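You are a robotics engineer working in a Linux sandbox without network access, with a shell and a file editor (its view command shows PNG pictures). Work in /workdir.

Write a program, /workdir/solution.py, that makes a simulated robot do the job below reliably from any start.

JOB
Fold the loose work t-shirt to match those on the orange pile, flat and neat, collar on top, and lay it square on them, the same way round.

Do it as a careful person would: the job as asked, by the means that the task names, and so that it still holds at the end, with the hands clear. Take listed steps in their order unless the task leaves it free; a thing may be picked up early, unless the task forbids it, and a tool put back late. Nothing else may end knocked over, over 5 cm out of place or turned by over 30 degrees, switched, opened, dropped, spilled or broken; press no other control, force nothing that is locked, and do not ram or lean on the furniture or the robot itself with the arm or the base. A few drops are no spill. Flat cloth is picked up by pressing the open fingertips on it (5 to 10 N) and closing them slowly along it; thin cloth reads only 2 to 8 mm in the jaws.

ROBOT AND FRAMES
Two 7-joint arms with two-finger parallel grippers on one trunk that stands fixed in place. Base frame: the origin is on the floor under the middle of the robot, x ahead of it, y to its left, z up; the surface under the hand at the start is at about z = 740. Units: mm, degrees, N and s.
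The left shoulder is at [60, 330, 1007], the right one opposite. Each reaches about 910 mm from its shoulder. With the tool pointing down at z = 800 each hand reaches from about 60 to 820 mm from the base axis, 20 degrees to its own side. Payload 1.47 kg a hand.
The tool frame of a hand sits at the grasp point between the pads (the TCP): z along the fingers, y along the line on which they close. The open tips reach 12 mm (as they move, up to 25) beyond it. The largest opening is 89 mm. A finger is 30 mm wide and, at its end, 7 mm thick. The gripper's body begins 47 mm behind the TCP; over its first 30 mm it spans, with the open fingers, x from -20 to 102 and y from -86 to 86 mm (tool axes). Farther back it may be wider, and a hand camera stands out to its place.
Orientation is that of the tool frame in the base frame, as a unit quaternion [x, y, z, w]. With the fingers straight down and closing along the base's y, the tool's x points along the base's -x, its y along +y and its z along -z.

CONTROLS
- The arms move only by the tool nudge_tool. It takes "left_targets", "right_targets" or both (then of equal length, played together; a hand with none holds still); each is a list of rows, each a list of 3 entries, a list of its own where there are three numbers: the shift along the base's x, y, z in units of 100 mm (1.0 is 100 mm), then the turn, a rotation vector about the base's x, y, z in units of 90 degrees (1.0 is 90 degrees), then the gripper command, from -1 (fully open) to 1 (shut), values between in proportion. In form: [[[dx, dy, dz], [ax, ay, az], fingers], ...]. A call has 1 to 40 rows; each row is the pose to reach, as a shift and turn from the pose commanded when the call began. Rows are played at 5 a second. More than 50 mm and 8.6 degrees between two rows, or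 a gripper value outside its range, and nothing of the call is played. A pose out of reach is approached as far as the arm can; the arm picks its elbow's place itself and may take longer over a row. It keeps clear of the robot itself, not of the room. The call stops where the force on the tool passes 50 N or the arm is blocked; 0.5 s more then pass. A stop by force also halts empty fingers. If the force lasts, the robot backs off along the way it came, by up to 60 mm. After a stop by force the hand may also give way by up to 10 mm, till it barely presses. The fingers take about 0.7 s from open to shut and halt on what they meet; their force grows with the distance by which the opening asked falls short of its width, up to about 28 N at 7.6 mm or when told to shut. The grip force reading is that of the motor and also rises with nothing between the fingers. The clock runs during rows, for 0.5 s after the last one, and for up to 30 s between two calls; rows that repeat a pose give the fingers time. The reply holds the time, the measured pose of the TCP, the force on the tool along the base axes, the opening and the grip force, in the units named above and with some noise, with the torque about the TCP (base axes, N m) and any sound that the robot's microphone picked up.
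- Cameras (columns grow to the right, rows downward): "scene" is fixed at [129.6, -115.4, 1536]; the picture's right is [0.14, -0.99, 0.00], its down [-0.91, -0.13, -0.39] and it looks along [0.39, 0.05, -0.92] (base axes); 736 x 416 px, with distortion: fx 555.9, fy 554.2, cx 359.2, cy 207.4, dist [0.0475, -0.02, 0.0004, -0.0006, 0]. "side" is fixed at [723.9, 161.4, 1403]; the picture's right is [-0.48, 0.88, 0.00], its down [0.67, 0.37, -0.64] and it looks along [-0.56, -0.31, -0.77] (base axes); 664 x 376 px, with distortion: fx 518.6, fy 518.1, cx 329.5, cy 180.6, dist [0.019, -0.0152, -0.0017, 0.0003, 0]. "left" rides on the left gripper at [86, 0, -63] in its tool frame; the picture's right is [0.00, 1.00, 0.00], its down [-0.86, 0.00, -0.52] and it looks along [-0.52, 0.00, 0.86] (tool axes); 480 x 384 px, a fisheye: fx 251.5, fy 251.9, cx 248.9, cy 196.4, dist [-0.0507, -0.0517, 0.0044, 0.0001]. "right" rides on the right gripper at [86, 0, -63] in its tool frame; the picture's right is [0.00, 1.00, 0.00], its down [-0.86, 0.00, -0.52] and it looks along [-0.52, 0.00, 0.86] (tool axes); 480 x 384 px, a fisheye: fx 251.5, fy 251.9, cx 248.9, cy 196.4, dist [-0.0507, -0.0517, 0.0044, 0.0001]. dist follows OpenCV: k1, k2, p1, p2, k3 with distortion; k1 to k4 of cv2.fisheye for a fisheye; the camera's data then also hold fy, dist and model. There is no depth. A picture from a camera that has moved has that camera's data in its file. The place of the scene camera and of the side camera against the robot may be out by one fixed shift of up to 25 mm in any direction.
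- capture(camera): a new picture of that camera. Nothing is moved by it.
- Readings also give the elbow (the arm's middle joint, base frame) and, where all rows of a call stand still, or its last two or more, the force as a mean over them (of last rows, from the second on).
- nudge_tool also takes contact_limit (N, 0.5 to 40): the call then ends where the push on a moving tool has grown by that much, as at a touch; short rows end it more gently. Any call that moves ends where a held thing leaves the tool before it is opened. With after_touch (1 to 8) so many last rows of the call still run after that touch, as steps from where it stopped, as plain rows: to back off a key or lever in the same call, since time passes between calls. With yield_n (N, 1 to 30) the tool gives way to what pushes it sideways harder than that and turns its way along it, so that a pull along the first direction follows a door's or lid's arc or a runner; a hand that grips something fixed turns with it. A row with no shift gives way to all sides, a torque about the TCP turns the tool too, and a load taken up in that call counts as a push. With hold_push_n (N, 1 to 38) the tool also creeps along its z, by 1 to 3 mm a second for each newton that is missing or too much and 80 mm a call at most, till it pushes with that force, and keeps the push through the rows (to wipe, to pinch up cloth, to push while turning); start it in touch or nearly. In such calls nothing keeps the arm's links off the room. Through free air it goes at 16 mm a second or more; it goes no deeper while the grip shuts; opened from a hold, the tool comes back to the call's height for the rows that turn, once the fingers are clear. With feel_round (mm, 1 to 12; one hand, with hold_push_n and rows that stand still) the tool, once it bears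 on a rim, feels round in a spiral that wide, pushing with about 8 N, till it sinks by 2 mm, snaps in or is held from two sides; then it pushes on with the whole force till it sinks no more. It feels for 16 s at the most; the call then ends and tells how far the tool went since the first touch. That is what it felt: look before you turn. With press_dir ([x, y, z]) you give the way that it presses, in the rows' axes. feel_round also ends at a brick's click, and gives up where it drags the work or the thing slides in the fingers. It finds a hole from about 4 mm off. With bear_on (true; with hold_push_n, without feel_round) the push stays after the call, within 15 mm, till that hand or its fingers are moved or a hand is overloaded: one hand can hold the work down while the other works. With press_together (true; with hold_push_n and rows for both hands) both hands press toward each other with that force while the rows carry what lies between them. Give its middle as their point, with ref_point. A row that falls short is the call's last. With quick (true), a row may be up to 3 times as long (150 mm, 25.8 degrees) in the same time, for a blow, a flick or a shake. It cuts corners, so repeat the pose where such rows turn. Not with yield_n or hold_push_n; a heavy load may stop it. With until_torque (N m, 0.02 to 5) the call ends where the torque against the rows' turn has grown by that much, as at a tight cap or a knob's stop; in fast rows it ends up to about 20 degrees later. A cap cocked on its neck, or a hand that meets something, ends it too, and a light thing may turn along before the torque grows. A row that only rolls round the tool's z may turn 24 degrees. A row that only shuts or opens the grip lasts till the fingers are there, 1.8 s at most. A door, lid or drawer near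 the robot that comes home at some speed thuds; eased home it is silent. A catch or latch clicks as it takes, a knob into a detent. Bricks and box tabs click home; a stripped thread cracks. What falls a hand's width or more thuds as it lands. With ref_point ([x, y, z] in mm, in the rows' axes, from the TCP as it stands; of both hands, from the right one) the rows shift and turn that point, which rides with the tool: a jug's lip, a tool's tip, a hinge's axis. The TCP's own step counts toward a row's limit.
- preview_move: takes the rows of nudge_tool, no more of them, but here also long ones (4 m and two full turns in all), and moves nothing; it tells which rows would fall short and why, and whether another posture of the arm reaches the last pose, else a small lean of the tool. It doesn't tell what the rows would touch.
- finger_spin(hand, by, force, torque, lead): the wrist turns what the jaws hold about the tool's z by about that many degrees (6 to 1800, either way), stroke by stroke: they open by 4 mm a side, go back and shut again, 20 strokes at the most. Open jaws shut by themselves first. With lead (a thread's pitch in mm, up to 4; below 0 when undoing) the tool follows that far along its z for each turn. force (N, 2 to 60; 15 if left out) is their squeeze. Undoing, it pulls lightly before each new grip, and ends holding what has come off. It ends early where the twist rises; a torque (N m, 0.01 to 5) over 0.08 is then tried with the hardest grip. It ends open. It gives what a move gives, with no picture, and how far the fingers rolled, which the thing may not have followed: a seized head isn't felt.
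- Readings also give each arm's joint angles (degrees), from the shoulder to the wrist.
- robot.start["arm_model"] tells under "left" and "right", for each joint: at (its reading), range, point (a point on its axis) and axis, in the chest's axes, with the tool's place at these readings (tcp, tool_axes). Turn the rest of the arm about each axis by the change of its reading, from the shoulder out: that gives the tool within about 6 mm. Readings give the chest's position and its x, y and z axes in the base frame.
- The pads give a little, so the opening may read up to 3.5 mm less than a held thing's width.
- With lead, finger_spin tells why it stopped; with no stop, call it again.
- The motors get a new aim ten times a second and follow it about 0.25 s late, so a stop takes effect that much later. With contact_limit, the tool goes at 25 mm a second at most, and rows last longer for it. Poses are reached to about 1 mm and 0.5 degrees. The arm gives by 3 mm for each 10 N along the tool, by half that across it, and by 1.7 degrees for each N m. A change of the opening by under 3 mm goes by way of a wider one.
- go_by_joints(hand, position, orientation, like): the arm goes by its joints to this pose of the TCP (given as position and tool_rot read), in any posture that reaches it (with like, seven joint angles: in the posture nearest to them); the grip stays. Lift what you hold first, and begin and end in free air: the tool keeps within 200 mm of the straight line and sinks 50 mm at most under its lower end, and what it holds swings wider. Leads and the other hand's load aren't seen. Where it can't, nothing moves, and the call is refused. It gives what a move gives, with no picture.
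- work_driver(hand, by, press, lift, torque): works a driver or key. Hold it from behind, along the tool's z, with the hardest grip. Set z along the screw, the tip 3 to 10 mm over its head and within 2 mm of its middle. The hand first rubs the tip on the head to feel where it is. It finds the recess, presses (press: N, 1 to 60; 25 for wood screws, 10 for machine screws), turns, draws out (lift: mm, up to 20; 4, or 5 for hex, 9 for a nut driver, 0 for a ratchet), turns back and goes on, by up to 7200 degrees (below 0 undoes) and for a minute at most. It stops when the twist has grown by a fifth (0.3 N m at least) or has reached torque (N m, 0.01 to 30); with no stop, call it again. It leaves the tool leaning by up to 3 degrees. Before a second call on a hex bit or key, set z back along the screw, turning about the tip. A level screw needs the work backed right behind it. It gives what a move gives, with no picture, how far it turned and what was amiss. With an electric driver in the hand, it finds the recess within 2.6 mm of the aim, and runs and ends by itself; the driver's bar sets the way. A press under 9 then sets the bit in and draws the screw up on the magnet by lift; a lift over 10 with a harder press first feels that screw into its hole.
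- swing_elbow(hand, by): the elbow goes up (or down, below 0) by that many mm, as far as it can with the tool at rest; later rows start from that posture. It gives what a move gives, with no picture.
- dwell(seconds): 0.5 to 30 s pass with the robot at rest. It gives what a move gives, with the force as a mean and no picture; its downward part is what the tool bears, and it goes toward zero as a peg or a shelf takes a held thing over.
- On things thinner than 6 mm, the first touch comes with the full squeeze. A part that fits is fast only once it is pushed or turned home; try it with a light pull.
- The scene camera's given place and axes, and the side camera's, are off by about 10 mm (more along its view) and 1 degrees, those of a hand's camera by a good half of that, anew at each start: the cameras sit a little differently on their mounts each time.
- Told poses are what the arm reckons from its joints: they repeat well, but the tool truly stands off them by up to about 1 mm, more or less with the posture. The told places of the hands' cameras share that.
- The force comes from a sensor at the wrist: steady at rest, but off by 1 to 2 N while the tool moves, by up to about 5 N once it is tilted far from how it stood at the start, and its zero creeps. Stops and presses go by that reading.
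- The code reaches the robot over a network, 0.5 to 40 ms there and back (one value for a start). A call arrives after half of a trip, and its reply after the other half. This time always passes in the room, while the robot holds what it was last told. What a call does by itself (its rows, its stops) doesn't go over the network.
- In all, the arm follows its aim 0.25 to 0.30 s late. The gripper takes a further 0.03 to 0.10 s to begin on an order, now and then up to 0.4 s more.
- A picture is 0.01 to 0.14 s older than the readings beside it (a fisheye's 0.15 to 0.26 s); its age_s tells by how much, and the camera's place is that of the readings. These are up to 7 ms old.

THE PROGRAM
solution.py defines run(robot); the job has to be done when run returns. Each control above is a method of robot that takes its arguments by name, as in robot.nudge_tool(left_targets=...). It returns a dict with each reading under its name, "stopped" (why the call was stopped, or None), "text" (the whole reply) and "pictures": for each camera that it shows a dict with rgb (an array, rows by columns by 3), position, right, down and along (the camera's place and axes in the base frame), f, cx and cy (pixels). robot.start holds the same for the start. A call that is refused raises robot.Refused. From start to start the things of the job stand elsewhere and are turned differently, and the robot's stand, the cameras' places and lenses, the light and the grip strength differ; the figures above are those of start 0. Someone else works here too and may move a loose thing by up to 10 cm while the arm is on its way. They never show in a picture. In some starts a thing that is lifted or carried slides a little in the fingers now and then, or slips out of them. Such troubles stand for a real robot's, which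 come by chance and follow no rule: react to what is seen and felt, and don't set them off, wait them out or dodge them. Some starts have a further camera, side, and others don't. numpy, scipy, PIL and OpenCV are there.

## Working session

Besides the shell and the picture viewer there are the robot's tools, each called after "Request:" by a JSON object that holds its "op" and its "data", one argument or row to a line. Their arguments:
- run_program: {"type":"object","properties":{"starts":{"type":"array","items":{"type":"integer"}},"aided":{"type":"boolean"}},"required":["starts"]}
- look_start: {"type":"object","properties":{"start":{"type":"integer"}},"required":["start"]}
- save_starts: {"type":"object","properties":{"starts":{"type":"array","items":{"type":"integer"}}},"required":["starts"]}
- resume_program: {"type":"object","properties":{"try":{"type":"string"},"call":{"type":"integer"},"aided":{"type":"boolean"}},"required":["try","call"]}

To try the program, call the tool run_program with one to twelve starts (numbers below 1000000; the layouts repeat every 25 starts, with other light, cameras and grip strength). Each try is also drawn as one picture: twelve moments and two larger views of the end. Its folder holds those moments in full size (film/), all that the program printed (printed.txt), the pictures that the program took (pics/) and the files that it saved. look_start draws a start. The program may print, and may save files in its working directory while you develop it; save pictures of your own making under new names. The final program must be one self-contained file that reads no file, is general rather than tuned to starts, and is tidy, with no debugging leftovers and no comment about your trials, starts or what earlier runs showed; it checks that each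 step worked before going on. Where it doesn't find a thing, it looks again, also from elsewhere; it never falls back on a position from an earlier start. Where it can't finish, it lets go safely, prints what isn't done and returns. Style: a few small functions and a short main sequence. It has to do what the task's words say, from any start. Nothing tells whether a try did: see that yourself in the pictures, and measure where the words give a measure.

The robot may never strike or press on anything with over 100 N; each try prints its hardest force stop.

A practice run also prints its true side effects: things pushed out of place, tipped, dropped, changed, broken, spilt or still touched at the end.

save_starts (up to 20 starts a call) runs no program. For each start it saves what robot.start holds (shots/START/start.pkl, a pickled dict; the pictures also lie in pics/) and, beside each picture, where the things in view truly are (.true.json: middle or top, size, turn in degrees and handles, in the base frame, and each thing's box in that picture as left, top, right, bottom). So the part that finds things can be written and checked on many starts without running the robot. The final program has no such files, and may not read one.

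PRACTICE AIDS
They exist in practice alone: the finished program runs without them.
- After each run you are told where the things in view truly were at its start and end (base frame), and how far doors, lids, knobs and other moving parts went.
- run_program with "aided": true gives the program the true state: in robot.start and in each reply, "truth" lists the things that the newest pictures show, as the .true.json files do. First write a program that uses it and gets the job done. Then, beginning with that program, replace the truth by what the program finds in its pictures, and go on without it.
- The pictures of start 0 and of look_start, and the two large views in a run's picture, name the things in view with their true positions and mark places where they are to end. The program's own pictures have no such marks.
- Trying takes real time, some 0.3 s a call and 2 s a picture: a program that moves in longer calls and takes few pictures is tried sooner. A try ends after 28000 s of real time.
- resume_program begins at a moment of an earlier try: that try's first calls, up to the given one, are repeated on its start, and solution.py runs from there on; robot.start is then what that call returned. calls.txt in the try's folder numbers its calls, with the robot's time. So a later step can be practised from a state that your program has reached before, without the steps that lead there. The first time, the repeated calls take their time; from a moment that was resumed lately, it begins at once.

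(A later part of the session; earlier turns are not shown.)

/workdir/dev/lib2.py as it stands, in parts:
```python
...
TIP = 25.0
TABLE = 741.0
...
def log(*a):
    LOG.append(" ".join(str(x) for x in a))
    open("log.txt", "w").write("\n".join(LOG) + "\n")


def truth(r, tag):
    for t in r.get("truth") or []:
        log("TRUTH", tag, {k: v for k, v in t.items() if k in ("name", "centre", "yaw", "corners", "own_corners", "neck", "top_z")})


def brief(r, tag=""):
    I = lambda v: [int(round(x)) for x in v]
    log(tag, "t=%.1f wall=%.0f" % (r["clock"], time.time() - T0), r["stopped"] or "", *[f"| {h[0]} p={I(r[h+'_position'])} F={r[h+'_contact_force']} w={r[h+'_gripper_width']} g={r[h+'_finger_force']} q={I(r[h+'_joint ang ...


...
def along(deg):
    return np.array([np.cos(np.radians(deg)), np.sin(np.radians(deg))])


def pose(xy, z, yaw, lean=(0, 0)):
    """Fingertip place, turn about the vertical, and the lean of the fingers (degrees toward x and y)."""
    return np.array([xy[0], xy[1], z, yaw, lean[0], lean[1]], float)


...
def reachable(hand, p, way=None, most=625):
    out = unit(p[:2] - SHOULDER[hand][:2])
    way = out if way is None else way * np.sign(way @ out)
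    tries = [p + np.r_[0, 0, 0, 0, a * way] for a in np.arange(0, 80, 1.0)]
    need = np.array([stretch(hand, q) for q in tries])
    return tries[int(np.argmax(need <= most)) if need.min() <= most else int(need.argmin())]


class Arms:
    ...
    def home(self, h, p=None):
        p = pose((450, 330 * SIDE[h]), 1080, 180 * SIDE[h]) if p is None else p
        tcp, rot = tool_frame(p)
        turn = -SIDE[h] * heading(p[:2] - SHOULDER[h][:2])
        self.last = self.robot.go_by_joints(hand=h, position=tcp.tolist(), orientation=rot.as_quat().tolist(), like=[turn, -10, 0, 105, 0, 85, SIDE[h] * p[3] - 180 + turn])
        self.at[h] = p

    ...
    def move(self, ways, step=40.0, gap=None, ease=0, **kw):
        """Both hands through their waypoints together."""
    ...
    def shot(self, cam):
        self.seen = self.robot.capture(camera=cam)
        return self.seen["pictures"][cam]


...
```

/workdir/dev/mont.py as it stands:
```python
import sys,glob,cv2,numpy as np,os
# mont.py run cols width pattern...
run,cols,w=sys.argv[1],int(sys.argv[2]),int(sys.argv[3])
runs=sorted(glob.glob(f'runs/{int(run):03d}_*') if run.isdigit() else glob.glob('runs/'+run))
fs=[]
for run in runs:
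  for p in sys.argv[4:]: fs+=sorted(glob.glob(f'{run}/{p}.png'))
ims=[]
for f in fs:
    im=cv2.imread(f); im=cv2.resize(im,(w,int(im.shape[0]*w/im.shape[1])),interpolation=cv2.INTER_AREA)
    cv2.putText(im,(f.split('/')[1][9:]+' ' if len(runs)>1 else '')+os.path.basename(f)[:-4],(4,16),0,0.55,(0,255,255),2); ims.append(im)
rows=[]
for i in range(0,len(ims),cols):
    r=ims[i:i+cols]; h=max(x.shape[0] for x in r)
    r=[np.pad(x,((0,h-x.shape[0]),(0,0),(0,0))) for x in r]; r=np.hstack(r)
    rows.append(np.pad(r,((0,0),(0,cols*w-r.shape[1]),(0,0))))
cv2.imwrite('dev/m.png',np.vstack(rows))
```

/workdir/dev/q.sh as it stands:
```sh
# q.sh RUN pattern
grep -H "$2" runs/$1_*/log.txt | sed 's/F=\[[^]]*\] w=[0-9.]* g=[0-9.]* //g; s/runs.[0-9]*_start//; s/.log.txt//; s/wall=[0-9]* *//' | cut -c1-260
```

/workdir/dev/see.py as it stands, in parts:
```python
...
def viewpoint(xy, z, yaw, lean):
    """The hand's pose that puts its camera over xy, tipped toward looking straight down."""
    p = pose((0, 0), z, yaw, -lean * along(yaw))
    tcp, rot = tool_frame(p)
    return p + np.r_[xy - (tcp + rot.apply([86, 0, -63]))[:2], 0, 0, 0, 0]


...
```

View /workdir/dev/m.png

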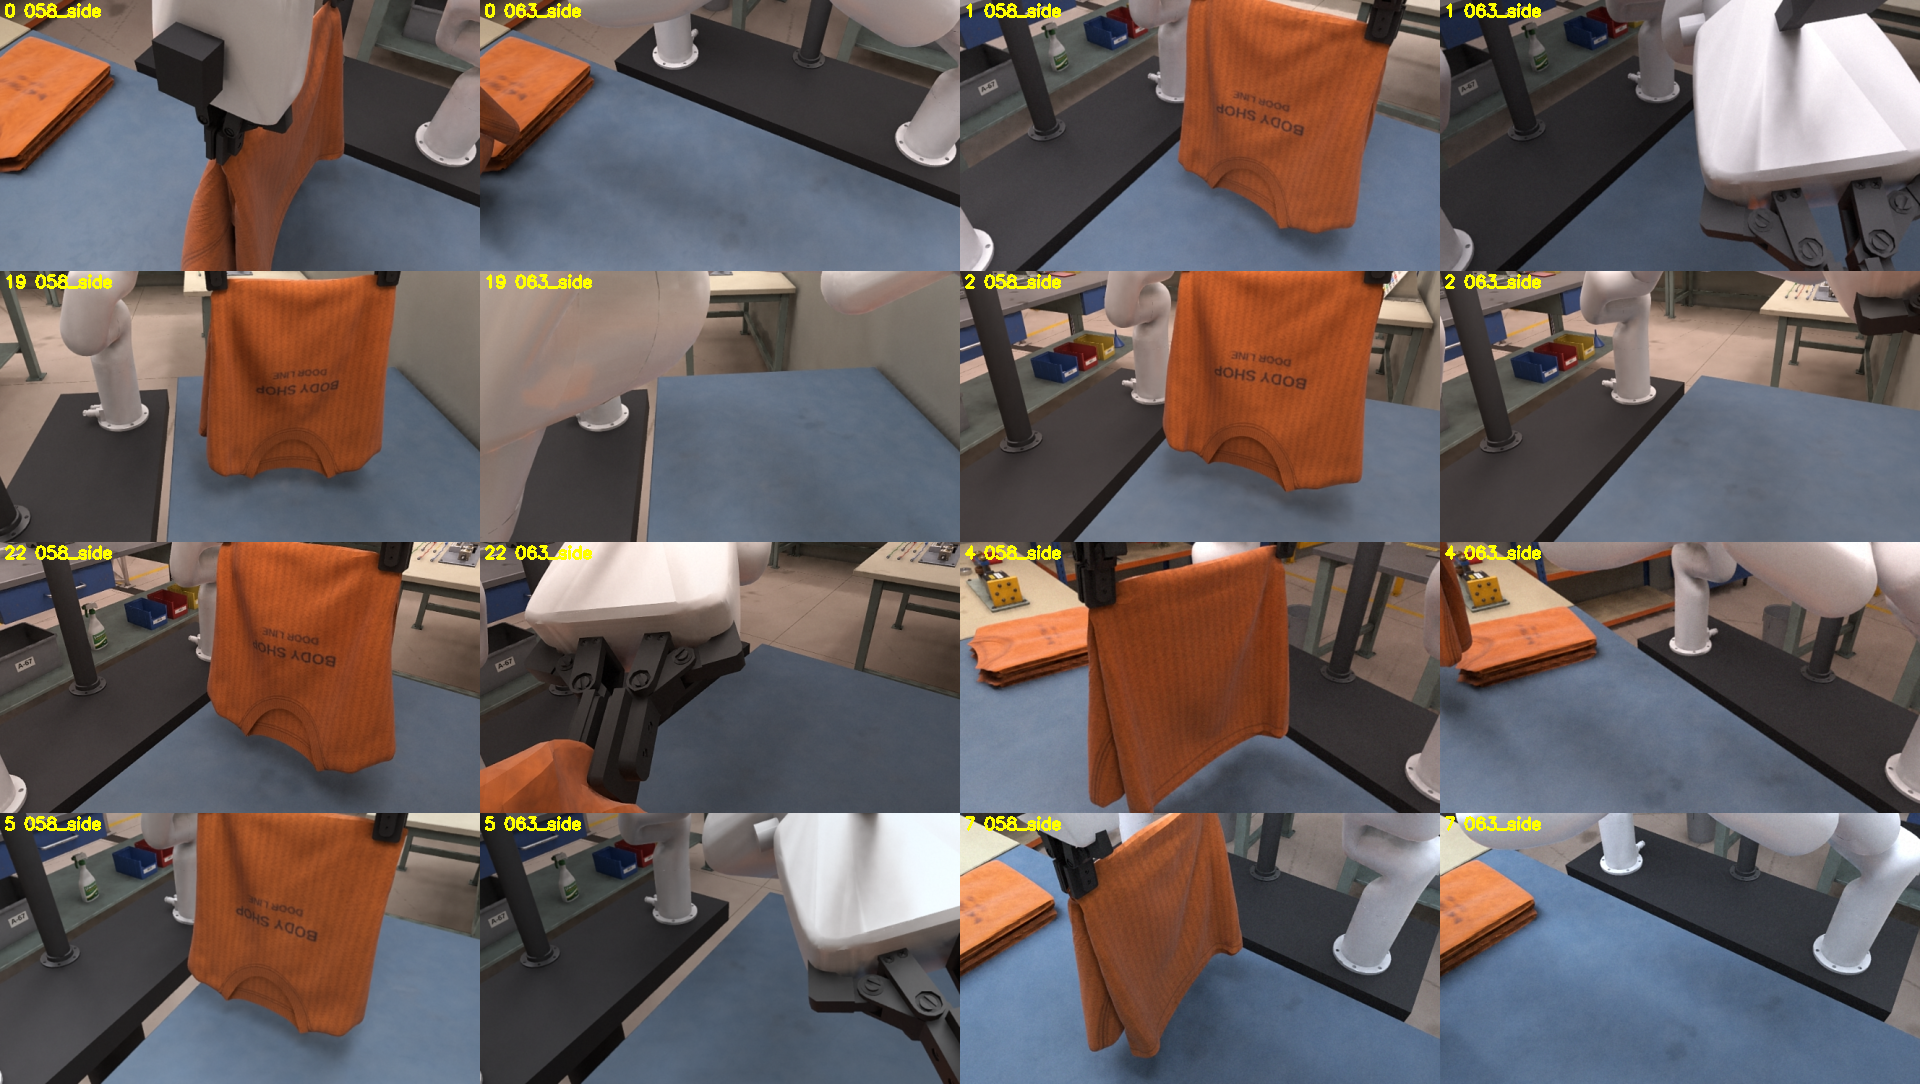

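```bash
cd /workdir; python dev/mont.py 11 4 480 'pics/005_right'; cat > dev/tab.py <<'E'
import glob,ast,re,numpy as np
seen={}
for d in sorted(glob.glob('runs/0*')):
    s=int(d.split('start')[1])%25
    try: L=open(d+'/log.txt').read().split('\n')
    except: continue
    ps=[ast.literal_eval(l[l.index('{'):]) for l in L if l.startswith('TRUTH') and 'folded' in l][:3]
    if ps and s not in seen: seen[s]=max(ps,key=lambda t:t['centre'][2])
for s,p in sorted(seen.items()):
    P=np.array(p['centre'][:2]); a=np.radians(p['yaw']+90); f=np.array([np.cos(a),np.sin(a)]); l=np.array([-f[1],f[0]])
    S=np.array([60,330])
    D=lambda u,v:int(np.linalg.norm(P+u*f+v*l-S))
    sh=next(k for k in range(300) if D(120,128+k)<870)
    print(s,p['centre'],p['yaw']+90,'NL',D(-186,135),'f120',D(120,128),'f186',D(186,135),'shift',sh,'left edge y',(P+(143+sh)*l+np.outer([-186,186],f))[:,1].round())
E
python dev/tab.py; cat dev/e6.py; cut -c1-250 runs/012_start0/log.txt
```

```text
0 [428.0, -577.0, 789.0] 3.0 NL 801 f120 910 f186 938 shift 47 left edge y [-397. -378.]
1 [534.0, -583.0, 789.0] 13.0 NL 864 f120 946 f186 968 shift 84 left edge y [-404. -320.]
2 [461.0, -570.0, 789.0] -9.0 NL 775 f120 958 f186 1000 shift 128 left edge y [-273. -331.]
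3 [402.0, -623.0, 789.0] 3.0 NL 841 f120 936 f186 961 shift 76 left edge y [-414. -395.]
4 [460.0, -599.0, 789.0] -6.0 NL 808 f120 973 f186 1010 shift 139 left edge y [-299. -338.]
5 [548.0, -547.0, 789.0] 4.0 NL 810 f120 952 f186 986 shift 104 left edge y [-314. -288.]
6 [517.0, -470.0, 789.0] -2.0 NL 714 f120 891 f186 932 shift 31 left edge y [-290. -303.]
7 [515.0, -501.0, 789.0] -5.0 NL 736 f120 923 f186 966 shift 78 left edge y [-265. -297.]
8 [456.0, -574.0, 789.0] 7.0 NL 816 f120 911 f186 936 shift 47 left edge y [-408. -363.]
9 [555.0, -486.0, 789.0] 6.0 NL 761 f120 904 f186 939 shift 44 left edge y [-319. -281.]
10 [404.0, -609.0, 789.0] 1.0 NL 822 f120 931 f186 958 shift 71 left edge y [-398. -392.]
11 [544.0, -494.0, 789.0] -6.0 NL 739 f120 939 f186 984 shift 108 left edge y [-225. -264.]
12 [452.0, -568.0, 789.0] -5.0 NL 778 f120 939 f186 977 shift 92 left edge y [-318. -350.]
13 [415.0, -599.0, 789.0] -7.0 NL 794 f120 952 f186 988 shift 108 left edge y [-327. -373.]
14 [464.0, -519.0, 789.0] -8.0 NL 729 f120 915 f186 958 shift 66 left edge y [-286. -338.]
15 [410.0, -604.0, 789.0] 4.0 NL 826 f120 921 f186 946 shift 58 left edge y [-416. -391.]
16 [485.0, -571.0, 789.0] -9.0 NL 783 f120 973 f186 1015 shift 154 left edge y [-249. -307.]
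17 [445.0, -596.0, 789.0] -6.0 NL 801 f120 962 f186 999 shift 123 left edge y [-312. -351.]
18 [449.0, -585.0, 789.0] 0.0 NL 805 f120 937 f186 969 shift 82 left edge y [-360. -360.]
19 [551.0, -582.0, 789.0] 12.0 NL 865 f120 958 f186 982 shift 100 left edge y [-383. -306.]
20 [423.0, -520.0, 789.0] -8.0 NL 718 f120 892 f186 933 shift 32 left edge y [-321. -373.]
21 [417.0, -595.0, 789.0] 0.0 NL 808 f120 928 f186 958 shift 70 left edge y [-382. -382.]
22 [421.0, -656.0, 789.0] -6.0 NL 853 f120 1001 f186 1035 shift 169 left edge y [-326. -365.]
23 [529.0, -457.0, 789.0] -6.0 NL 699 f120 902 f186 947 shift 50 left edge y [-246. -284.]
24 [476.0, -579.0, 789.0] -2.0 NL 802 f120 953 f186 988 shift 107 left edge y [-323. -336.]

AIR = 0


def job(robot):
    A = Arms(robot)
    A.home("right", viewpoint(np.array([470, -560]), 1130, -90, 15))
    A.shot("right"); truth(A.seen, "pile")
    pile = max([x for x in A.seen["truth"] if "folded" in x["name"]], key=lambda x: x["centre"][2])
    P = np.array(pile["centre"][:2], float); ph = pile["yaw"] + 90
    l = along(ph + 90)
    # height by touch
    for off in ((0, 0), (-165, 110), (100, -100)):
        q = P + along(ph) * off[0] + l * off[1]
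        A.move({"right": [pose(q, 880, -180), pose(q, 815, -180)]}, step=40, gap=0)
        brief(A.move({"right": [pose(q, 780, -180)]}, step=5, contact_limit=1.5), "touch %s" % (off,))
        A.move({"right": [pose(q, 880, -180)]})
    z = {0: 790, 1: 748, 2: 790, 3: 748}[int(abs(robot.start["truth"][0]["neck"][1])) % 4]
    log("z", z)
    A.move({"right": [pose(P + l * 175, 880, ph - 90), pose(P + l * 175, z, ph - 90)]}, step=40, gap=89)
    for s in range(160, 90, -10):
        p = pose(P + l * s, z, ph - 90)
        A.play({"right": [p, p, p, p]})
        brief(A.last, "push %d" % s)
    A.move({"right": [pose(P + l * 130, z, ph - 90), pose(P + l * 130, 900, ph - 90), viewpoint(P, 1130, -90, 15)]})
    A.shot("right"); truth(A.seen, "after")
TRUTH pile {'name': 'loose work t-shirt', 'centre': [455.0, 51.0, 744.0], 'corners': [[246.0, 277.0, 741.0], [380.0, -263.0, 743.0], [534.0, -328.0, 741.0], [511.0, 414.0, 742.0]], 'top_z': 758.0, 'own_corners': [[474.0, 364.0, 747.0], [642.0, -100.0
TRUTH pile {'name': 'folded orange t-shirt', 'centre': [428.0, -577.0, 789.0], 'yaw': -87.0}
TRUTH pile {'name': 'folded orange t-shirt', 'centre': [437.0, -577.0, 769.0], 'yaw': -86.0}
TRUTH pile {'name': 'folded orange t-shirt', 'centre': [442.0, -574.0, 749.0], 'yaw': -88.0}
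TROUBLE: stopped in row 6 (right hand): the force on the tool changed by as much as was asked; the commanded pose now lies on the row's line, as far along as the tool got []
touch (0, 0) t=9.0 wall=10 stopped in row 6 (right hand): the force on the tool changed by as much as was asked; the commanded pose now lies on the row's line, as far along as the tool got | l p=[370, 130, 1078] F=[0.1, 0.0, 0.0] w=88.8 g=0.1 q=[61, 
TROUBLE: stopped in row 6 (right hand): the force on the tool changed by as much as was asked; the commanded pose now lies on the row's line, as far along as the tool got []
touch (-165, 110) t=14.0 wall=16 stopped in row 6 (right hand): the force on the tool changed by as much as was asked; the commanded pose now lies on the row's line, as far along as the tool got | l p=[370, 130, 1078] F=[0.1, 0.0, 0.1] w=88.8 g=0.0 q
TROUBLE: stopped in row 6 (right hand): the force on the tool changed by as much as was asked; the commanded pose now lies on the row's line, as far along as the tool got []
touch (100, -100) t=19.9 wall=23 stopped in row 6 (right hand): the force on the tool changed by as much as was asked; the commanded pose now lies on the row's line, as far along as the tool got | l p=[370, 130, 1078] F=[0.0, 0.0, 0.0] w=88.8 g=0.2 q
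z 790
push 160 t=26.1 wall=29  | l p=[370, 130, 1078] F=[0.1, 0.0, 0.2] w=88.8 g=0.0 q=[61, -23, -22, 120, -9, 82, -138] | r p=[420, -417, 815] F=[0.0, 0.1, 0.3] w=88.8 g=0.0 q=[-32, -3, 19, 149, 2, 34, -108]
push 150 t=27.5 wall=31  | l p=[370, 130, 1078] F=[0.1, 0.0, 0.0] w=88.8 g=0.0 q=[61, -23, -22, 120, -9, 82, -138] | r p=[420, -427, 815] F=[0.2, 0.1, 0.1] w=88.8 g=0.0 q=[-33, -2, 18, 148, 1, 34, -109]
push 140 t=28.9 wall=32  | l p=[370, 129, 1078] F=[0.2, 0.1, -0.1] w=88.8 g=0.1 q=[61, -23, -22, 120, -9, 82, -138] | r p=[420, -438, 816] F=[-0.1, 0.0, 0.2] w=88.8 g=0.0 q=[-34, -2, 17, 148, 1, 34, -111]
push 130 t=30.2 wall=33  | l p=[370, 130, 1078] F=[0.1, 0.1, 0.0] w=88.8 g=0.1 q=[61, -23, -22, 120, -9, 82, -138] | r p=[421, -447, 814] F=[0.0, 0.2, 0.0] w=88.8 g=0.1 q=[-34, -1, 16, 147, 0, 34, -111]
push 120 t=31.6 wall=34  | l p=[370, 129, 1078] F=[0.1, 0.1, 0.0] w=88.8 g=0.1 q=[61, -23, -22, 120, -9, 82, -138] | r p=[422, -457, 815] F=[0.0, 0.1, 0.1] w=88.8 g=0.1 q=[-35, 0, 15, 146, 0, 34, -113]
push 110 t=33.0 wall=36  | l p=[370, 130, 1078] F=[0.0, -0.1, 0.1] w=88.8 g=0.1 q=[61, -23, -22, 120, -9, 82, -138] | r p=[422, -468, 815] F=[0.1, 0.0, 0.2] w=88.8 g=0.1 q=[-35, 0, 14, 145, 1, 35, -114]
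push 100 t=34.4 wall=37  | l p=[370, 129, 1078] F=[0.0, 0.1, 0.0] w=88.8 g=0.1 q=[61, -23, -22, 120, -9, 82, -138] | r p=[423, -477, 816] F=[0.1, 0.0, 0.2] w=88.8 g=0.0 q=[-36, 1, 14, 144, 0, 35, -115]
TRUTH after {'name': 'loose work t-shirt', 'centre': [455.0, 51.0, 744.0], 'corners': [[246.0, 277.0, 741.0], [380.0, -263.0, 743.0], [534.0, -328.0, 741.0], [511.0, 414.0, 742.0]], 'top_z': 758.0, 'own_corners': [[474.0, 364.0, 747.0], [642.0, -100.
TRUTH after {'name': 'folded orange t-shirt', 'centre': [428.0, -577.0, 789.0], 'yaw': -87.0}
TRUTH after {'name': 'folded orange t-shirt', 'centre': [437.0, -577.0, 769.0], 'yaw': -86.0}
TRUTH after {'name': 'folded orange t-shirt', 'centre': [442.0, -574.0, 749.0], 'yaw': -88.0}
```

View /workdir/dev/m.png

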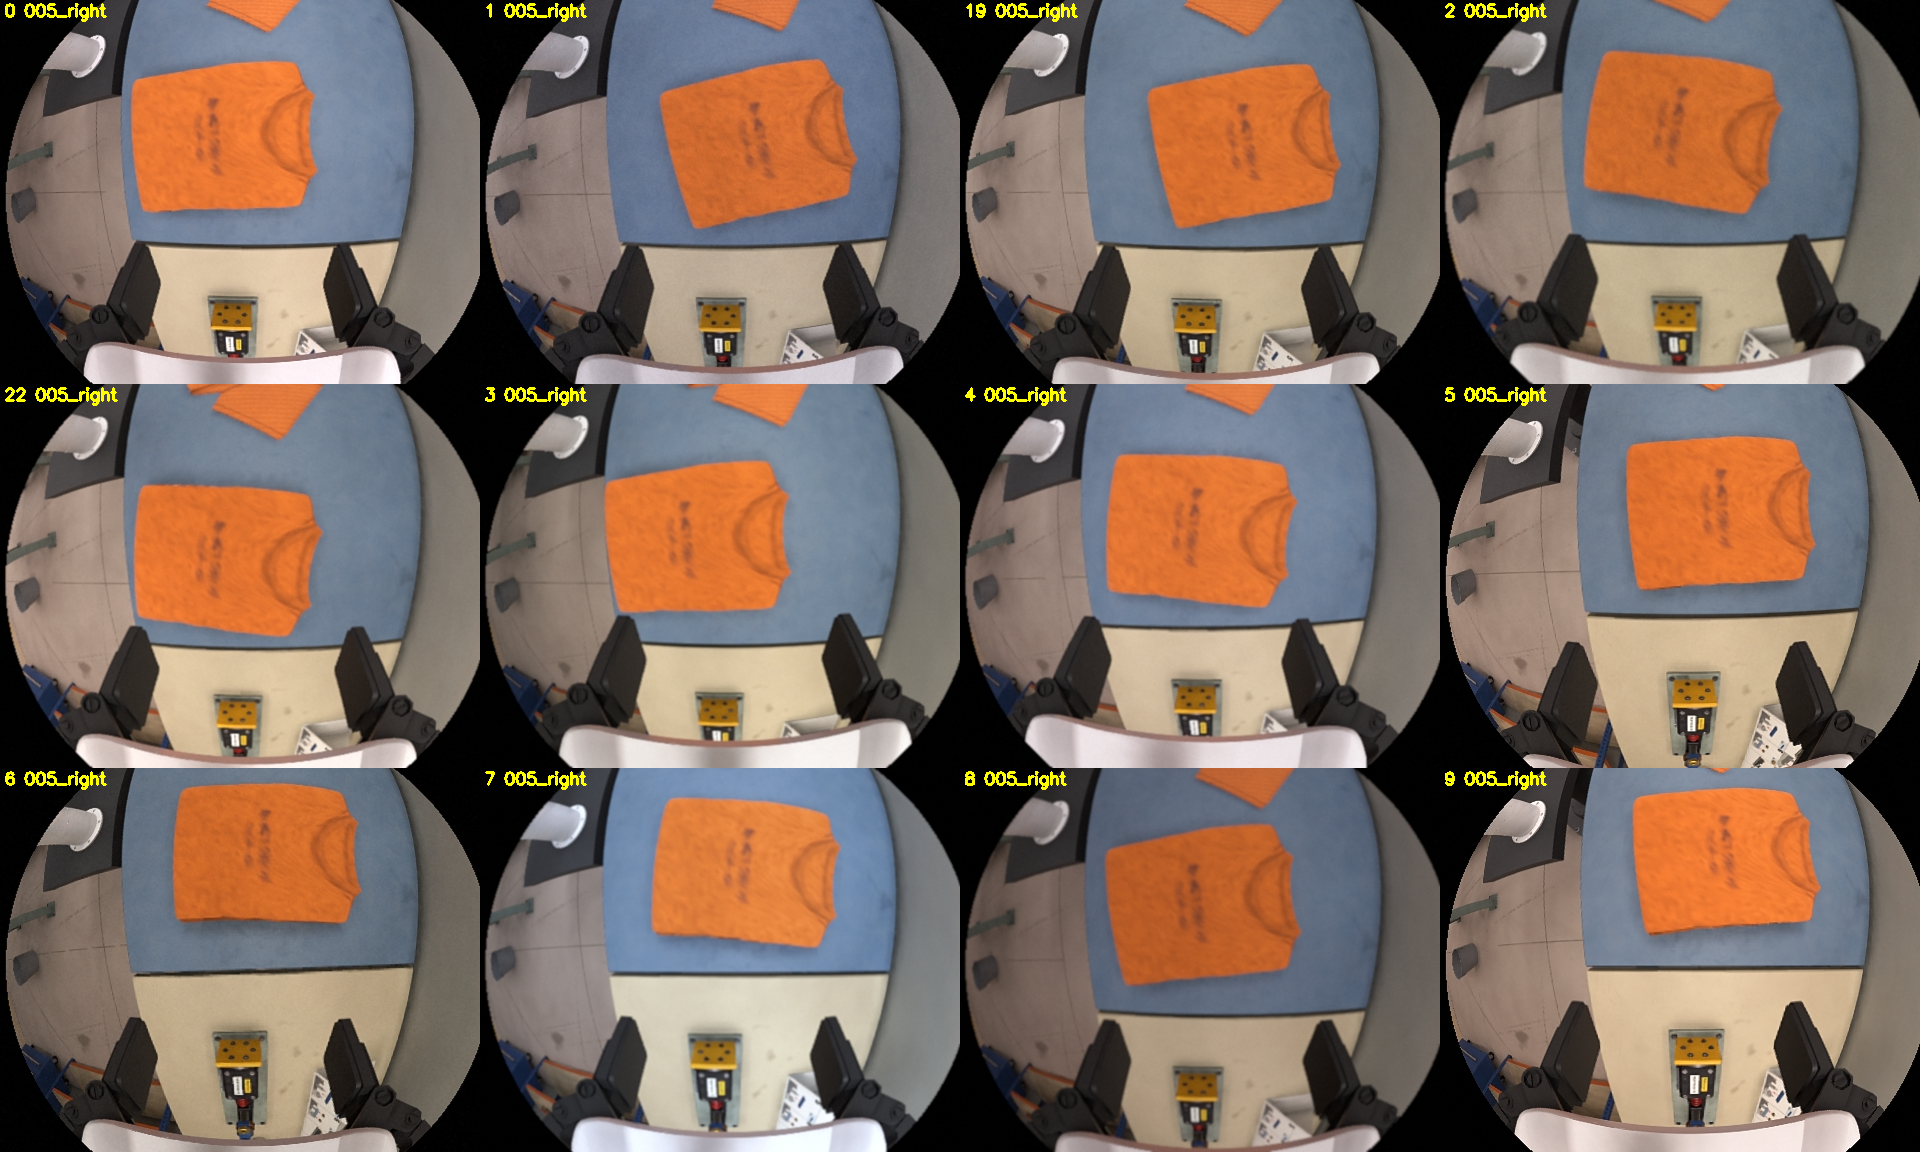

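```bash
cd /workdir; grep -o 'touch.*\| r p=\[[^]]*\]' runs/012_start0/log.txt | grep -o 'r p=\[[^]]*\]' | head -3
cat > dev/e7.py <<'E'

AIR = 0


def top_of(r):
    return max([x for x in r["truth"] if "folded" in x["name"]], key=lambda x: x["centre"][2])


def slide(A, P, ph, by, lean):
    way = along(ph + 90) * np.sign(by)
    z = TABLE + 3 + 12 * np.cos(np.radians(lean)) + 15 * np.sin(np.radians(lean)) - TIP * np.cos(np.radians(lean))
    face = 143 + 15 * np.cos(np.radians(lean)) - 13 * np.sin(np.radians(lean))
    at = lambda s, dz=0: pose(P + way * (s - face), z + dz, ph - 90, lean * way)
    A.home("right", at(-30, 200))
    brief(A.move({"right": [at(-30, 30)]}, step=40, gap=89), "above")
    brief(A.move({"right": [at(-30)]}, step=15), "down")
    brief(A.move({"right": [at(abs(by))]}, step=10, ease=1), "pushed")
    A.shot("right")
    A.move({"right": [at(abs(by) - 25), at(abs(by) - 25, 150)]}, step=25)


def job(robot):
    A = Arms(robot)
    A.home("left")
    A.home("right", viewpoint(np.array([470, -560]), 1130, -90, 15))
    A.shot("right"); truth(A.seen, "pile")
    pile = top_of(A.seen)
    P = np.array(pile["centre"][:2], float); ph = pile["yaw"] + 90
    k = int(abs(robot.start["truth"][0]["neck"][1])) % 3
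    lean = (8, 15, 20)[k]
    log("lean", lean)
    slide(A, P, ph, 70, lean)
    P = P + 70 * along(ph + 90)
    A.move({"right": [reachable("right", viewpoint(P, 1100, -90, 15))]}, step=110, quick=True)
    A.shot("right"); truth(A.seen, "near")
    slide(A, P, ph, -70, lean)
    A.move({"right": [reachable("right", viewpoint(P, 1100, -90, 15))]}, step=110, quick=True)
    A.shot("right"); truth(A.seen, "back")
E
cat dev/lib2.py dev/see.py dev/e7.py > solution.py
```

```text
r p=[428, -577, 822]
r p=[258, -476, 821]
r p=[533, -672, 823]
```

Request:
{"op": "run_program", "data": {
  "starts": [0,1,3,4,5,10,13,15,17,19,21,22],
  "aided": true
}}

```text
start 0: the program ran to its end; ended at 29 s after 19 calls; force stops 0; side effects: none; picture: runs/013_start0/film.png
truly, at the start (base frame, mm): loose work t-shirt middle [455.0, 51.0, 744.0], its own corners (two of the hem, then the upper outer ends) [[474.0, 364.0, 747.0], [642.0, -100.0, 746.0], [534.0, -328.0, 741.0], [531.0, 395.0, 741.0]], the middle of its top edge [664.0, 34.0, 742.0], 64% lying open
truly, at the end (base frame, mm): loose work t-shirt middle [455.0, 51.0, 744.0], its own corners (two of the hem, then the upper outer ends) [[474.0, 365.0, 747.0], [642.0, -100.0, 746.0], [534.0, -328.0, 741.0], [531.0, 395.0, 741.0]], the middle of its top edge [664.0, 34.0, 742.0], 64% lying open; folded orange t-shirt middle [428.0, -567.0, 789.0], turned -87.0 degrees; folded orange t-shirt middle [437.0, -567.0, 769.0], turned -86.0 degrees; folded orange t-shirt middle [442.0, -566.0, 749.0], turned -88.0 degrees

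start 1: the program ran to its end; ended at 7 s after 4 calls; force stops 0; side effects: none; picture: runs/013_start1/film.png
truly, at the start (base frame, mm): loose work t-shirt middle [454.0, 44.0, 744.0], its own corners (two of the hem, then the upper outer ends) [[427.0, 357.0, 747.0], [662.0, -78.0, 746.0], [589.0, -320.0, 741.0], [478.0, 396.0, 741.0]], the middle of its top edge [664.0, 58.0, 742.0], 64% lying open
truly, at the end (base frame, mm): loose work t-shirt middle [454.0, 44.0, 744.0], its own corners (two of the hem, then the upper outer ends) [[427.0, 357.0, 747.0], [662.0, -78.0, 746.0], [589.0, -320.0, 741.0], [478.0, 396.0, 741.0]], the middle of its top edge [664.0, 58.0, 742.0], 64% lying open; folded orange t-shirt middle [534.0, -583.0, 789.0], turned -77.0 degrees; folded orange t-shirt middle [542.0, -588.0, 769.0], turned -76.0 degrees; folded orange t-shirt middle [547.0, -578.0, 749.0], turned -79.0 degrees
crashed

start 3: the program ran to its end; ended at 30 s after 19 calls; force stops 0; side effects: none; picture: runs/013_start3/film.png
truly, at the start (base frame, mm): loose work t-shirt middle [468.0, 4.0, 744.0], its own corners (two of the hem, then the upper outer ends) [[448.0, 318.0, 747.0], [672.0, -122.0, 746.0], [593.0, -362.0, 741.0], [501.0, 356.0, 741.0]], the middle of its top edge [677.0, 13.0, 742.0], 64% lying open
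truly, at the end (base frame, mm): loose work t-shirt middle [468.0, 4.0, 744.0], its own corners (two of the hem, then the upper outer ends) [[448.0, 318.0, 747.0], [672.0, -122.0, 746.0], [593.0, -362.0, 741.0], [501.0, 356.0, 741.0]], the middle of its top edge [677.0, 13.0, 742.0], 64% lying open; folded orange t-shirt middle [401.0, -616.0, 789.0], turned -87.0 degrees; folded orange t-shirt middle [410.0, -617.0, 769.0], turned -86.0 degrees; folded orange t-shirt middle [415.0, -617.0, 749.0], turned -88.0 degrees

start 4: the program ran to its end; ended at 32 s after 19 calls; force stops 0; side effects: none; picture: runs/013_start4/film.png
truly, at the start (base frame, mm): loose work t-shirt middle [478.0, 41.0, 744.0], its own corners (two of the hem, then the upper outer ends) [[474.0, 355.0, 747.0], [676.0, -96.0, 746.0], [584.0, -332.0, 741.0], [529.0, 390.0, 741.0]], the middle of its top edge [687.0, 39.0, 742.0], 64% lying open
truly, at the end (base frame, mm): loose work t-shirt middle [478.0, 41.0, 744.0], its own corners (two of the hem, then the upper outer ends) [[474.0, 355.0, 747.0], [676.0, -96.0, 746.0], [584.0, -332.0, 741.0], [529.0, 390.0, 741.0]], the middle of its top edge [687.0, 39.0, 742.0], 64% lying open; folded orange t-shirt middle [461.0, -593.0, 789.0], turned -96.0 degrees; folded orange t-shirt middle [470.0, -605.0, 769.0], turned -95.0 degrees; folded orange t-shirt middle [475.0, -606.0, 749.0], turned -97.0 degrees

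start 5: the program ran to its end; ended at 31 s after 19 calls; force stops 0; side effects: none; picture: runs/013_start5/film.png
truly, at the start (base frame, mm): loose work t-shirt middle [509.0, 132.0, 744.0], its own corners (two of the hem, then the upper outer ends) [[560.0, 442.0, 747.0], [680.0, -38.0, 746.0], [548.0, -254.0, 741.0], [620.0, 467.0, 741.0]], the middle of its top edge [715.0, 93.0, 742.0], 64% lying open
truly, at the end (base frame, mm): loose work t-shirt middle [509.0, 132.0, 744.0], its own corners (two of the hem, then the upper outer ends) [[560.0, 442.0, 747.0], [680.0, -38.0, 746.0], [548.0, -254.0, 741.0], [620.0, 467.0, 741.0]], the middle of its top edge [715.0, 93.0, 742.0], 64% lying open; folded orange t-shirt middle [547.0, -541.0, 789.0], turned -87.0 degrees; folded orange t-shirt middle [556.0, -540.0, 769.0], turned -86.0 degrees; folded orange t-shirt middle [561.0, -541.0, 749.0], turned -87.0 degrees

start 10: the program ran to its end; ended at 31 s after 19 calls; force stops 0; side effects: none; picture: runs/013_start10/film.png
truly, at the start (base frame, mm): loose work t-shirt middle [442.0, 35.0, 744.0], its own corners (two of the hem, then the upper outer ends) [[487.0, 346.0, 746.0], [616.0, -131.0, 746.0], [489.0, -350.0, 741.0], [546.0, 372.0, 741.0]], the middle of its top edge [648.0, 1.0, 742.0], 64% lying open
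truly, at the end (base frame, mm): loose work t-shirt middle [441.0, 35.0, 744.0], its own corners (two of the hem, then the upper outer ends) [[487.0, 346.0, 747.0], [616.0, -131.0, 746.0], [489.0, -350.0, 741.0], [546.0, 372.0, 741.0]], the middle of its top edge [648.0, 1.0, 742.0], 64% lying open; folded orange t-shirt middle [403.0, -601.0, 789.0], turned -89.0 degrees; folded orange t-shirt middle [412.0, -603.0, 769.0], turned -88.0 degrees; folded orange t-shirt middle [417.0, -605.0, 749.0], turned -89.0 degrees

start 13: the program ran to its end; ended at 31 s after 19 calls; force stops 0; side effects: none; picture: runs/013_start13/film.png
truly, at the start (base frame, mm): loose work t-shirt middle [461.0, 23.0, 744.0], its own corners (two of the hem, then the upper outer ends) [[485.0, 336.0, 747.0], [646.0, -131.0, 746.0], [535.0, -357.0, 741.0], [542.0, 366.0, 741.0]], the middle of its top edge [670.0, 3.0, 742.0], 64% lying open
truly, at the end (base frame, mm): loose work t-shirt middle [461.0, 23.0, 744.0], its own corners (two of the hem, then the upper outer ends) [[485.0, 336.0, 747.0], [646.0, -131.0, 746.0], [535.0, -357.0, 741.0], [542.0, 366.0, 741.0]], the middle of its top edge [670.0, 3.0, 742.0], 64% lying open; folded orange t-shirt middle [412.0, -593.0, 789.0], turned -98.0 degrees; folded orange t-shirt middle [421.0, -605.0, 769.0], turned -96.0 degrees; folded orange t-shirt middle [425.0, -606.0, 749.0], turned -98.0 degrees

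start 15: the program ran to its end; ended at 32 s after 19 calls; force stops 0; side effects: none; picture: runs/013_start15/film.png
truly, at the start (base frame, mm): loose work t-shirt middle [451.0, 79.0, 744.0], its own corners (two of the hem, then the upper outer ends) [[437.0, 392.0, 747.0], [653.0, -52.0, 746.0], [570.0, -290.0, 741.0], [490.0, 429.0, 741.0]], the middle of its top edge [661.0, 84.0, 742.0], 64% lying open
truly, at the end (base frame, mm): loose work t-shirt middle [451.0, 79.0, 744.0], its own corners (two of the hem, then the upper outer ends) [[437.0, 392.0, 747.0], [653.0, -52.0, 746.0], [570.0, -290.0, 741.0], [490.0, 429.0, 741.0]], the middle of its top edge [661.0, 84.0, 742.0], 64% lying open; folded orange t-shirt middle [408.0, -597.0, 789.0], turned -86.0 degrees; folded orange t-shirt middle [417.0, -596.0, 769.0], turned -85.0 degrees; folded orange t-shirt middle [422.0, -597.0, 749.0], turned -87.0 degrees

start 17: the program ran to its end; ended at 30 s after 19 calls; force stops 0; side effects: none; picture: runs/013_start17/film.png
truly, at the start (base frame, mm): loose work t-shirt middle [459.0, 69.0, 744.0], its own corners (two of the hem, then the upper outer ends) [[480.0, 382.0, 747.0], [646.0, -83.0, 746.0], [536.0, -311.0, 741.0], [537.0, 413.0, 741.0]], the middle of its top edge [668.0, 51.0, 742.0], 64% lying open
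truly, at the end (base frame, mm): loose work t-shirt middle [459.0, 69.0, 744.0], its own corners (two of the hem, then the upper outer ends) [[480.0, 382.0, 747.0], [646.0, -83.0, 746.0], [536.0, -311.0, 741.0], [537.0, 413.0, 741.0]], the middle of its top edge [668.0, 51.0, 742.0], 64% lying open; folded orange t-shirt middle [442.0, -590.0, 789.0], turned -97.0 degrees; folded orange t-shirt middle [451.0, -601.0, 769.0], turned -95.0 degrees; folded orange t-shirt middle [455.0, -603.0, 749.0], turned -97.0 degrees

start 19: the program ran to its end; ended at 7 s after 4 calls; force stops 0; side effects: none; picture: runs/013_start19/film.png
truly, at the start (base frame, mm): loose work t-shirt middle [486.0, 44.0, 744.0], its own corners (two of the hem, then the upper outer ends) [[508.0, 357.0, 746.0], [672.0, -109.0, 746.0], [562.0, -336.0, 741.0], [565.0, 388.0, 741.0]], the middle of its top edge [695.0, 25.0, 742.0], 64% lying open
truly, at the end (base frame, mm): loose work t-shirt middle [486.0, 44.0, 744.0], its own corners (two of the hem, then the upper outer ends) [[508.0, 357.0, 746.0], [672.0, -109.0, 746.0], [562.0, -336.0, 741.0], [565.0, 388.0, 741.0]], the middle of its top edge [695.0, 25.0, 742.0], 64% lying open; folded orange t-shirt middle [551.0, -582.0, 789.0], turned -78.0 degrees; folded orange t-shirt middle [559.0, -586.0, 769.0], turned -77.0 degrees; folded orange t-shirt middle [564.0, -576.0, 749.0], turned -80.0 degrees
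crashed

start 21: the program ran to its end; ended at 32 s after 19 calls; force stops 0; side effects: none; picture: runs/013_start21/film.png
truly, at the start (base frame, mm): loose work t-shirt middle [436.0, 57.0, 744.0], its own corners (two of the hem, then the upper outer ends) [[427.0, 371.0, 747.0], [637.0, -77.0, 746.0], [550.0, -314.0, 741.0], [481.0, 407.0, 741.0]], the middle of its top edge [646.0, 59.0, 742.0], 64% lying open
truly, at the end (base frame, mm): loose work t-shirt middle [436.0, 57.0, 744.0], its own corners (two of the hem, then the upper outer ends) [[427.0, 371.0, 747.0], [637.0, -77.0, 746.0], [550.0, -314.0, 741.0], [481.0, 407.0, 741.0]], the middle of its top edge [646.0, 59.0, 742.0], 64% lying open; folded orange t-shirt middle [424.0, -619.0, 789.0], turned -91.0 degrees; folded orange t-shirt middle [429.0, -589.0, 769.0], turned -90.0 degrees; folded orange t-shirt middle [435.0, -590.0, 749.0], turned -92.0 degrees

start 22: the program ran to its end; ended at 32 s after 19 calls; force stops 0; side effects: none; picture: runs/013_start22/film.png
truly, at the start (base frame, mm): loose work t-shirt middle [458.0, -18.0, 744.0], its own corners (two of the hem, then the upper outer ends) [[469.0, 296.0, 747.0], [648.0, -165.0, 746.0], [545.0, -396.0, 741.0], [526.0, 328.0, 741.0]], the middle of its top edge [667.0, -31.0, 742.0], 64% lying open
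truly, at the end (base frame, mm): loose work t-shirt middle [458.0, -18.0, 744.0], its own corners (two of the hem, then the upper outer ends) [[469.0, 296.0, 747.0], [648.0, -165.0, 746.0], [545.0, -396.0, 741.0], [526.0, 328.0, 741.0]], the middle of its top edge [667.0, -31.0, 742.0], 64% lying open; folded orange t-shirt middle [421.0, -649.0, 789.0], turned -96.0 degrees; folded orange t-shirt middle [430.0, -660.0, 769.0], turned -95.0 degrees; folded orange t-shirt middle [435.0, -661.0, 749.0], turned -97.0 degrees
```

```bash
cd /workdir; for s in 0 21 22 1; do echo == $s; grep -v 'loose' runs/013_start$s/log.txt | sed 's/| l p=[^|]*//' | cut -c1-220; done; python dev/mont.py 013_start21 4 480 'pics/0*_right' 'film/0[4-9]*'
```

```text
== 0
TRUTH pile {'name': 'folded orange t-shirt', 'centre': [428.0, -577.0, 789.0], 'yaw': -87.0}
TRUTH pile {'name': 'folded orange t-shirt', 'centre': [437.0, -577.0, 769.0], 'yaw': -86.0}
TRUTH pile {'name': 'folded orange t-shirt', 'centre': [442.0, -574.0, 749.0], 'yaw': -88.0}
lean 15
above t=9.9 wall=9  | r p=[438, -768, 791] F=[0.6, 0.1, 1.0] w=88.8 g=0.3 q=[-60, 42, 10, 85, 2, 65, -146]
down t=11.1 wall=9  | r p=[437, -767, 759] F=[0.0, 0.0, 0.3] w=88.8 g=0.2 q=[-60, 45, 10, 86, 2, 62, -146]
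pushed t=14.1 wall=14  | r p=[433, -667, 759] F=[-0.1, -1.8, 0.7] w=88.8 g=0.2 q=[-58, 32, 13, 109, 4, 51, -142]
TRUTH near {'name': 'folded orange t-shirt', 'centre': [423.0, -505.0, 789.0], 'yaw': -86.0}
TRUTH near {'name': 'folded orange t-shirt', 'centre': [432.0, -504.0, 769.0], 'yaw': -85.0}
TRUTH near {'name': 'folded orange t-shirt', 'centre': [437.0, -503.0, 749.0], 'yaw': -87.0}
above t=21.6 wall=23  | r p=[414, -318, 789] F=[-0.1, 0.1, 0.1] w=88.8 g=0.1 q=[28, 0, -21, 151, -28, 34, -62]
down t=22.8 wall=25  | r p=[415, -316, 760] F=[0.1, 0.0, 0.1] w=88.8 g=0.1 q=[28, 7, -21, 151, -29, 27, -59]
pushed t=25.7 wall=36  | r p=[422, -415, 764] F=[-0.4, 5.9, 9.4] w=89.9 g=2.4 q=[18, 7, -27, 150, -31, 23, -74]
TRUTH back {'name': 'folded orange t-shirt', 'centre': [428.0, -567.0, 789.0], 'yaw': -87.0}
TRUTH back {'name': 'folded orange t-shirt', 'centre': [437.0, -567.0, 769.0], 'yaw': -86.0}
TRUTH back {'name': 'folded orange t-shirt', 'centre': [442.0, -566.0, 749.0], 'yaw': -88.0}
== 21
TRUTH pile {'name': 'folded orange t-shirt', 'centre': [417.0, -595.0, 789.0], 'yaw': -90.0}
TRUTH pile {'name': 'folded orange t-shirt', 'centre': [426.0, -598.0, 769.0], 'yaw': -89.0}
TRUTH pile {'name': 'folded orange t-shirt', 'centre': [433.0, -595.0, 749.0], 'yaw': -91.0}
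lean 20
above t=11.5 wall=10  | r p=[416, -787, 791] F=[-0.1, 0.0, -0.2] w=88.8 g=0.0 q=[-63, 46, 10, 78, 4, 73, -147]
down t=12.8 wall=10  | r p=[417, -786, 760] F=[-0.1, 0.2, -0.1] w=88.8 g=0.2 q=[-63, 50, 10, 78, 4, 69, -147]
pushed t=15.8 wall=15  | r p=[418, -689, 764] F=[-0.2, -3.4, 3.5] w=90.0 g=2.1 q=[-61, 35, 13, 104, 7, 57, -144]
TRUTH near {'name': 'folded orange t-shirt', 'centre': [419.0, -525.0, 789.0], 'yaw': -91.0}
TRUTH near {'name': 'folded orange t-shirt', 'centre': [428.0, -530.0, 769.0], 'yaw': -89.0}
TRUTH near {'name': 'folded orange t-shirt', 'centre': [433.0, -535.0, 749.0], 'yaw': -92.0}
above t=24.9 wall=25  | r p=[417, -334, 791] F=[0.2, 0.0, 0.1] w=88.8 g=0.1 q=[21, 2, -13, 149, -34, 37, -54]
down t=26.2 wall=26  | r p=[417, -334, 760] F=[-0.1, 0.2, -0.1] w=88.8 g=0.1 q=[20, 8, -14, 148, -37, 32, -50]
pushed t=29.2 wall=31  | r p=[418, -433, 763] F=[-0.6, 4.2, 5.4] w=90.0 g=2.7 q=[10, 8, -21, 149, -42, 26, -62]
TROUBLE: stopped in row 3 (right hand): the held thing left the tool; the commanded pose is now the measured one []
TRUTH back {'name': 'folded orange t-shirt', 'centre': [424.0, -619.0, 789.0], 'yaw': -91.0}
TRUTH back {'name': 'folded orange t-shirt', 'centre': [429.0, -589.0, 769.0], 'yaw': -90.0}
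TRUTH back {'name': 'folded orange t-shirt', 'centre': [435.0, -590.0, 749.0], 'yaw': -92.0}
== 22
TRUTH pile {'name': 'folded orange t-shirt', 'centre': [421.0, -656.0, 789.0], 'yaw': -96.0}
TRUTH pile {'name': 'folded orange t-shirt', 'centre': [431.0, -668.0, 769.0], 'yaw': -95.0}
TRUTH pile {'name': 'folded orange t-shirt', 'centre': [436.0, -665.0, 749.0], 'yaw': -98.0}
lean 15
above t=10.5 wall=9  | r p=[401, -846, 790] F=[0.1, -0.4, -0.5] w=88.9 g=0.2 q=[-65, 51, 9, 70, 2, 72, -144]
down t=11.8 wall=10  | r p=[401, -846, 760] F=[0.0, -0.5, -0.4] w=88.9 g=0.0 q=[-66, 54, 9, 70, 2, 68, -144]
pushed t=15.6 wall=15  | r p=[411, -746, 759] F=[0.2, -1.3, 0.5] w=88.9 g=0.0 q=[-63, 38, 11, 98, 4, 55, -140]
TRUTH near {'name': 'folded orange t-shirt', 'centre': [428.0, -583.0, 789.0], 'yaw': -95.0}
TRUTH near {'name': 'folded orange t-shirt', 'centre': [437.0, -594.0, 769.0], 'yaw': -94.0}
TRUTH near {'name': 'folded orange t-shirt', 'centre': [442.0, -595.0, 749.0], 'yaw': -96.0}
above t=24.4 wall=24  | r p=[447, -397, 789] F=[0.0, 0.3, -0.6] w=88.9 g=0.0 q=[15, 7, -19, 144, -24, 33, -68]
down t=25.6 wall=27  | r p=[449, -397, 760] F=[0.0, -0.1, 0.1] w=88.9 g=0.0 q=[14, 12, -19, 144, -25, 27, -66]
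pushed t=28.5 wall=35  | r p=[438, -496, 760] F=[0.0, 2.1, 1.8] w=88.9 g=0.1 q=[3, 14, -23, 143, -24, 23, -81]
TRUTH back {'name': 'folded orange t-shirt', 'centre': [421.0, -649.0, 789.0], 'yaw': -96.0}
TRUTH back {'name': 'folded orange t-shirt', 'centre': [430.0, -660.0, 769.0], 'yaw': -95.0}
TRUTH back {'name': 'folded orange t-shirt', 'centre': [435.0, -661.0, 749.0], 'yaw': -97.0}
== 1
TRUTH pile {'name': 'folded orange t-shirt', 'centre': [534.0, -583.0, 789.0], 'yaw': -77.0}
TRUTH pile {'name': 'folded orange t-shirt', 'centre': [542.0, -588.0, 769.0], 'yaw': -76.0}
TRUTH pile {'name': 'folded orange t-shirt', 'centre': [547.0, -578.0, 749.0], 'yaw': -79.0}
lean 15
Traceback (most recent call last):
  File "solution.py", line 173, in run
    job(robot)
    ~~~^^^^^^^
  File "solution.py", line 272, in job
    slide(A, P, ph, 70, lean)
    ~~~~~^^^^^^^^^^^^^^^^^^^^
  File "solution.py", line 254, in slide
    A.home("right", at(-30, 200))
    ~~~~~~^^^^^^^^^^^^^^^^^^^^^^^
  File "solution.py", line 105, in home
    self.last = self.robot.go_by_joints(hand=h, position=tcp.tolist(), orientation=rot.as_quat().tolist(), like=[turn, -10, 0, 105, 0, 85, SIDE[h] * p[3] - 180 + turn])
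                ~~~~~~~~~~~~~~~~~~~~~~~^^^^^^^^^^^^^^^^^^^^^^^^^^^^^^^^^^^^^^^^^^^^^^^^^^^^^^^^^^^^^^^^^^^^^^^^^^^^^^^^^^^^^^^^^^^^^^^^^^^^^^^^^^^^^^^^^^^^^^^^^^^^^^^^^
Refused: it found no way there; nothing moved
```

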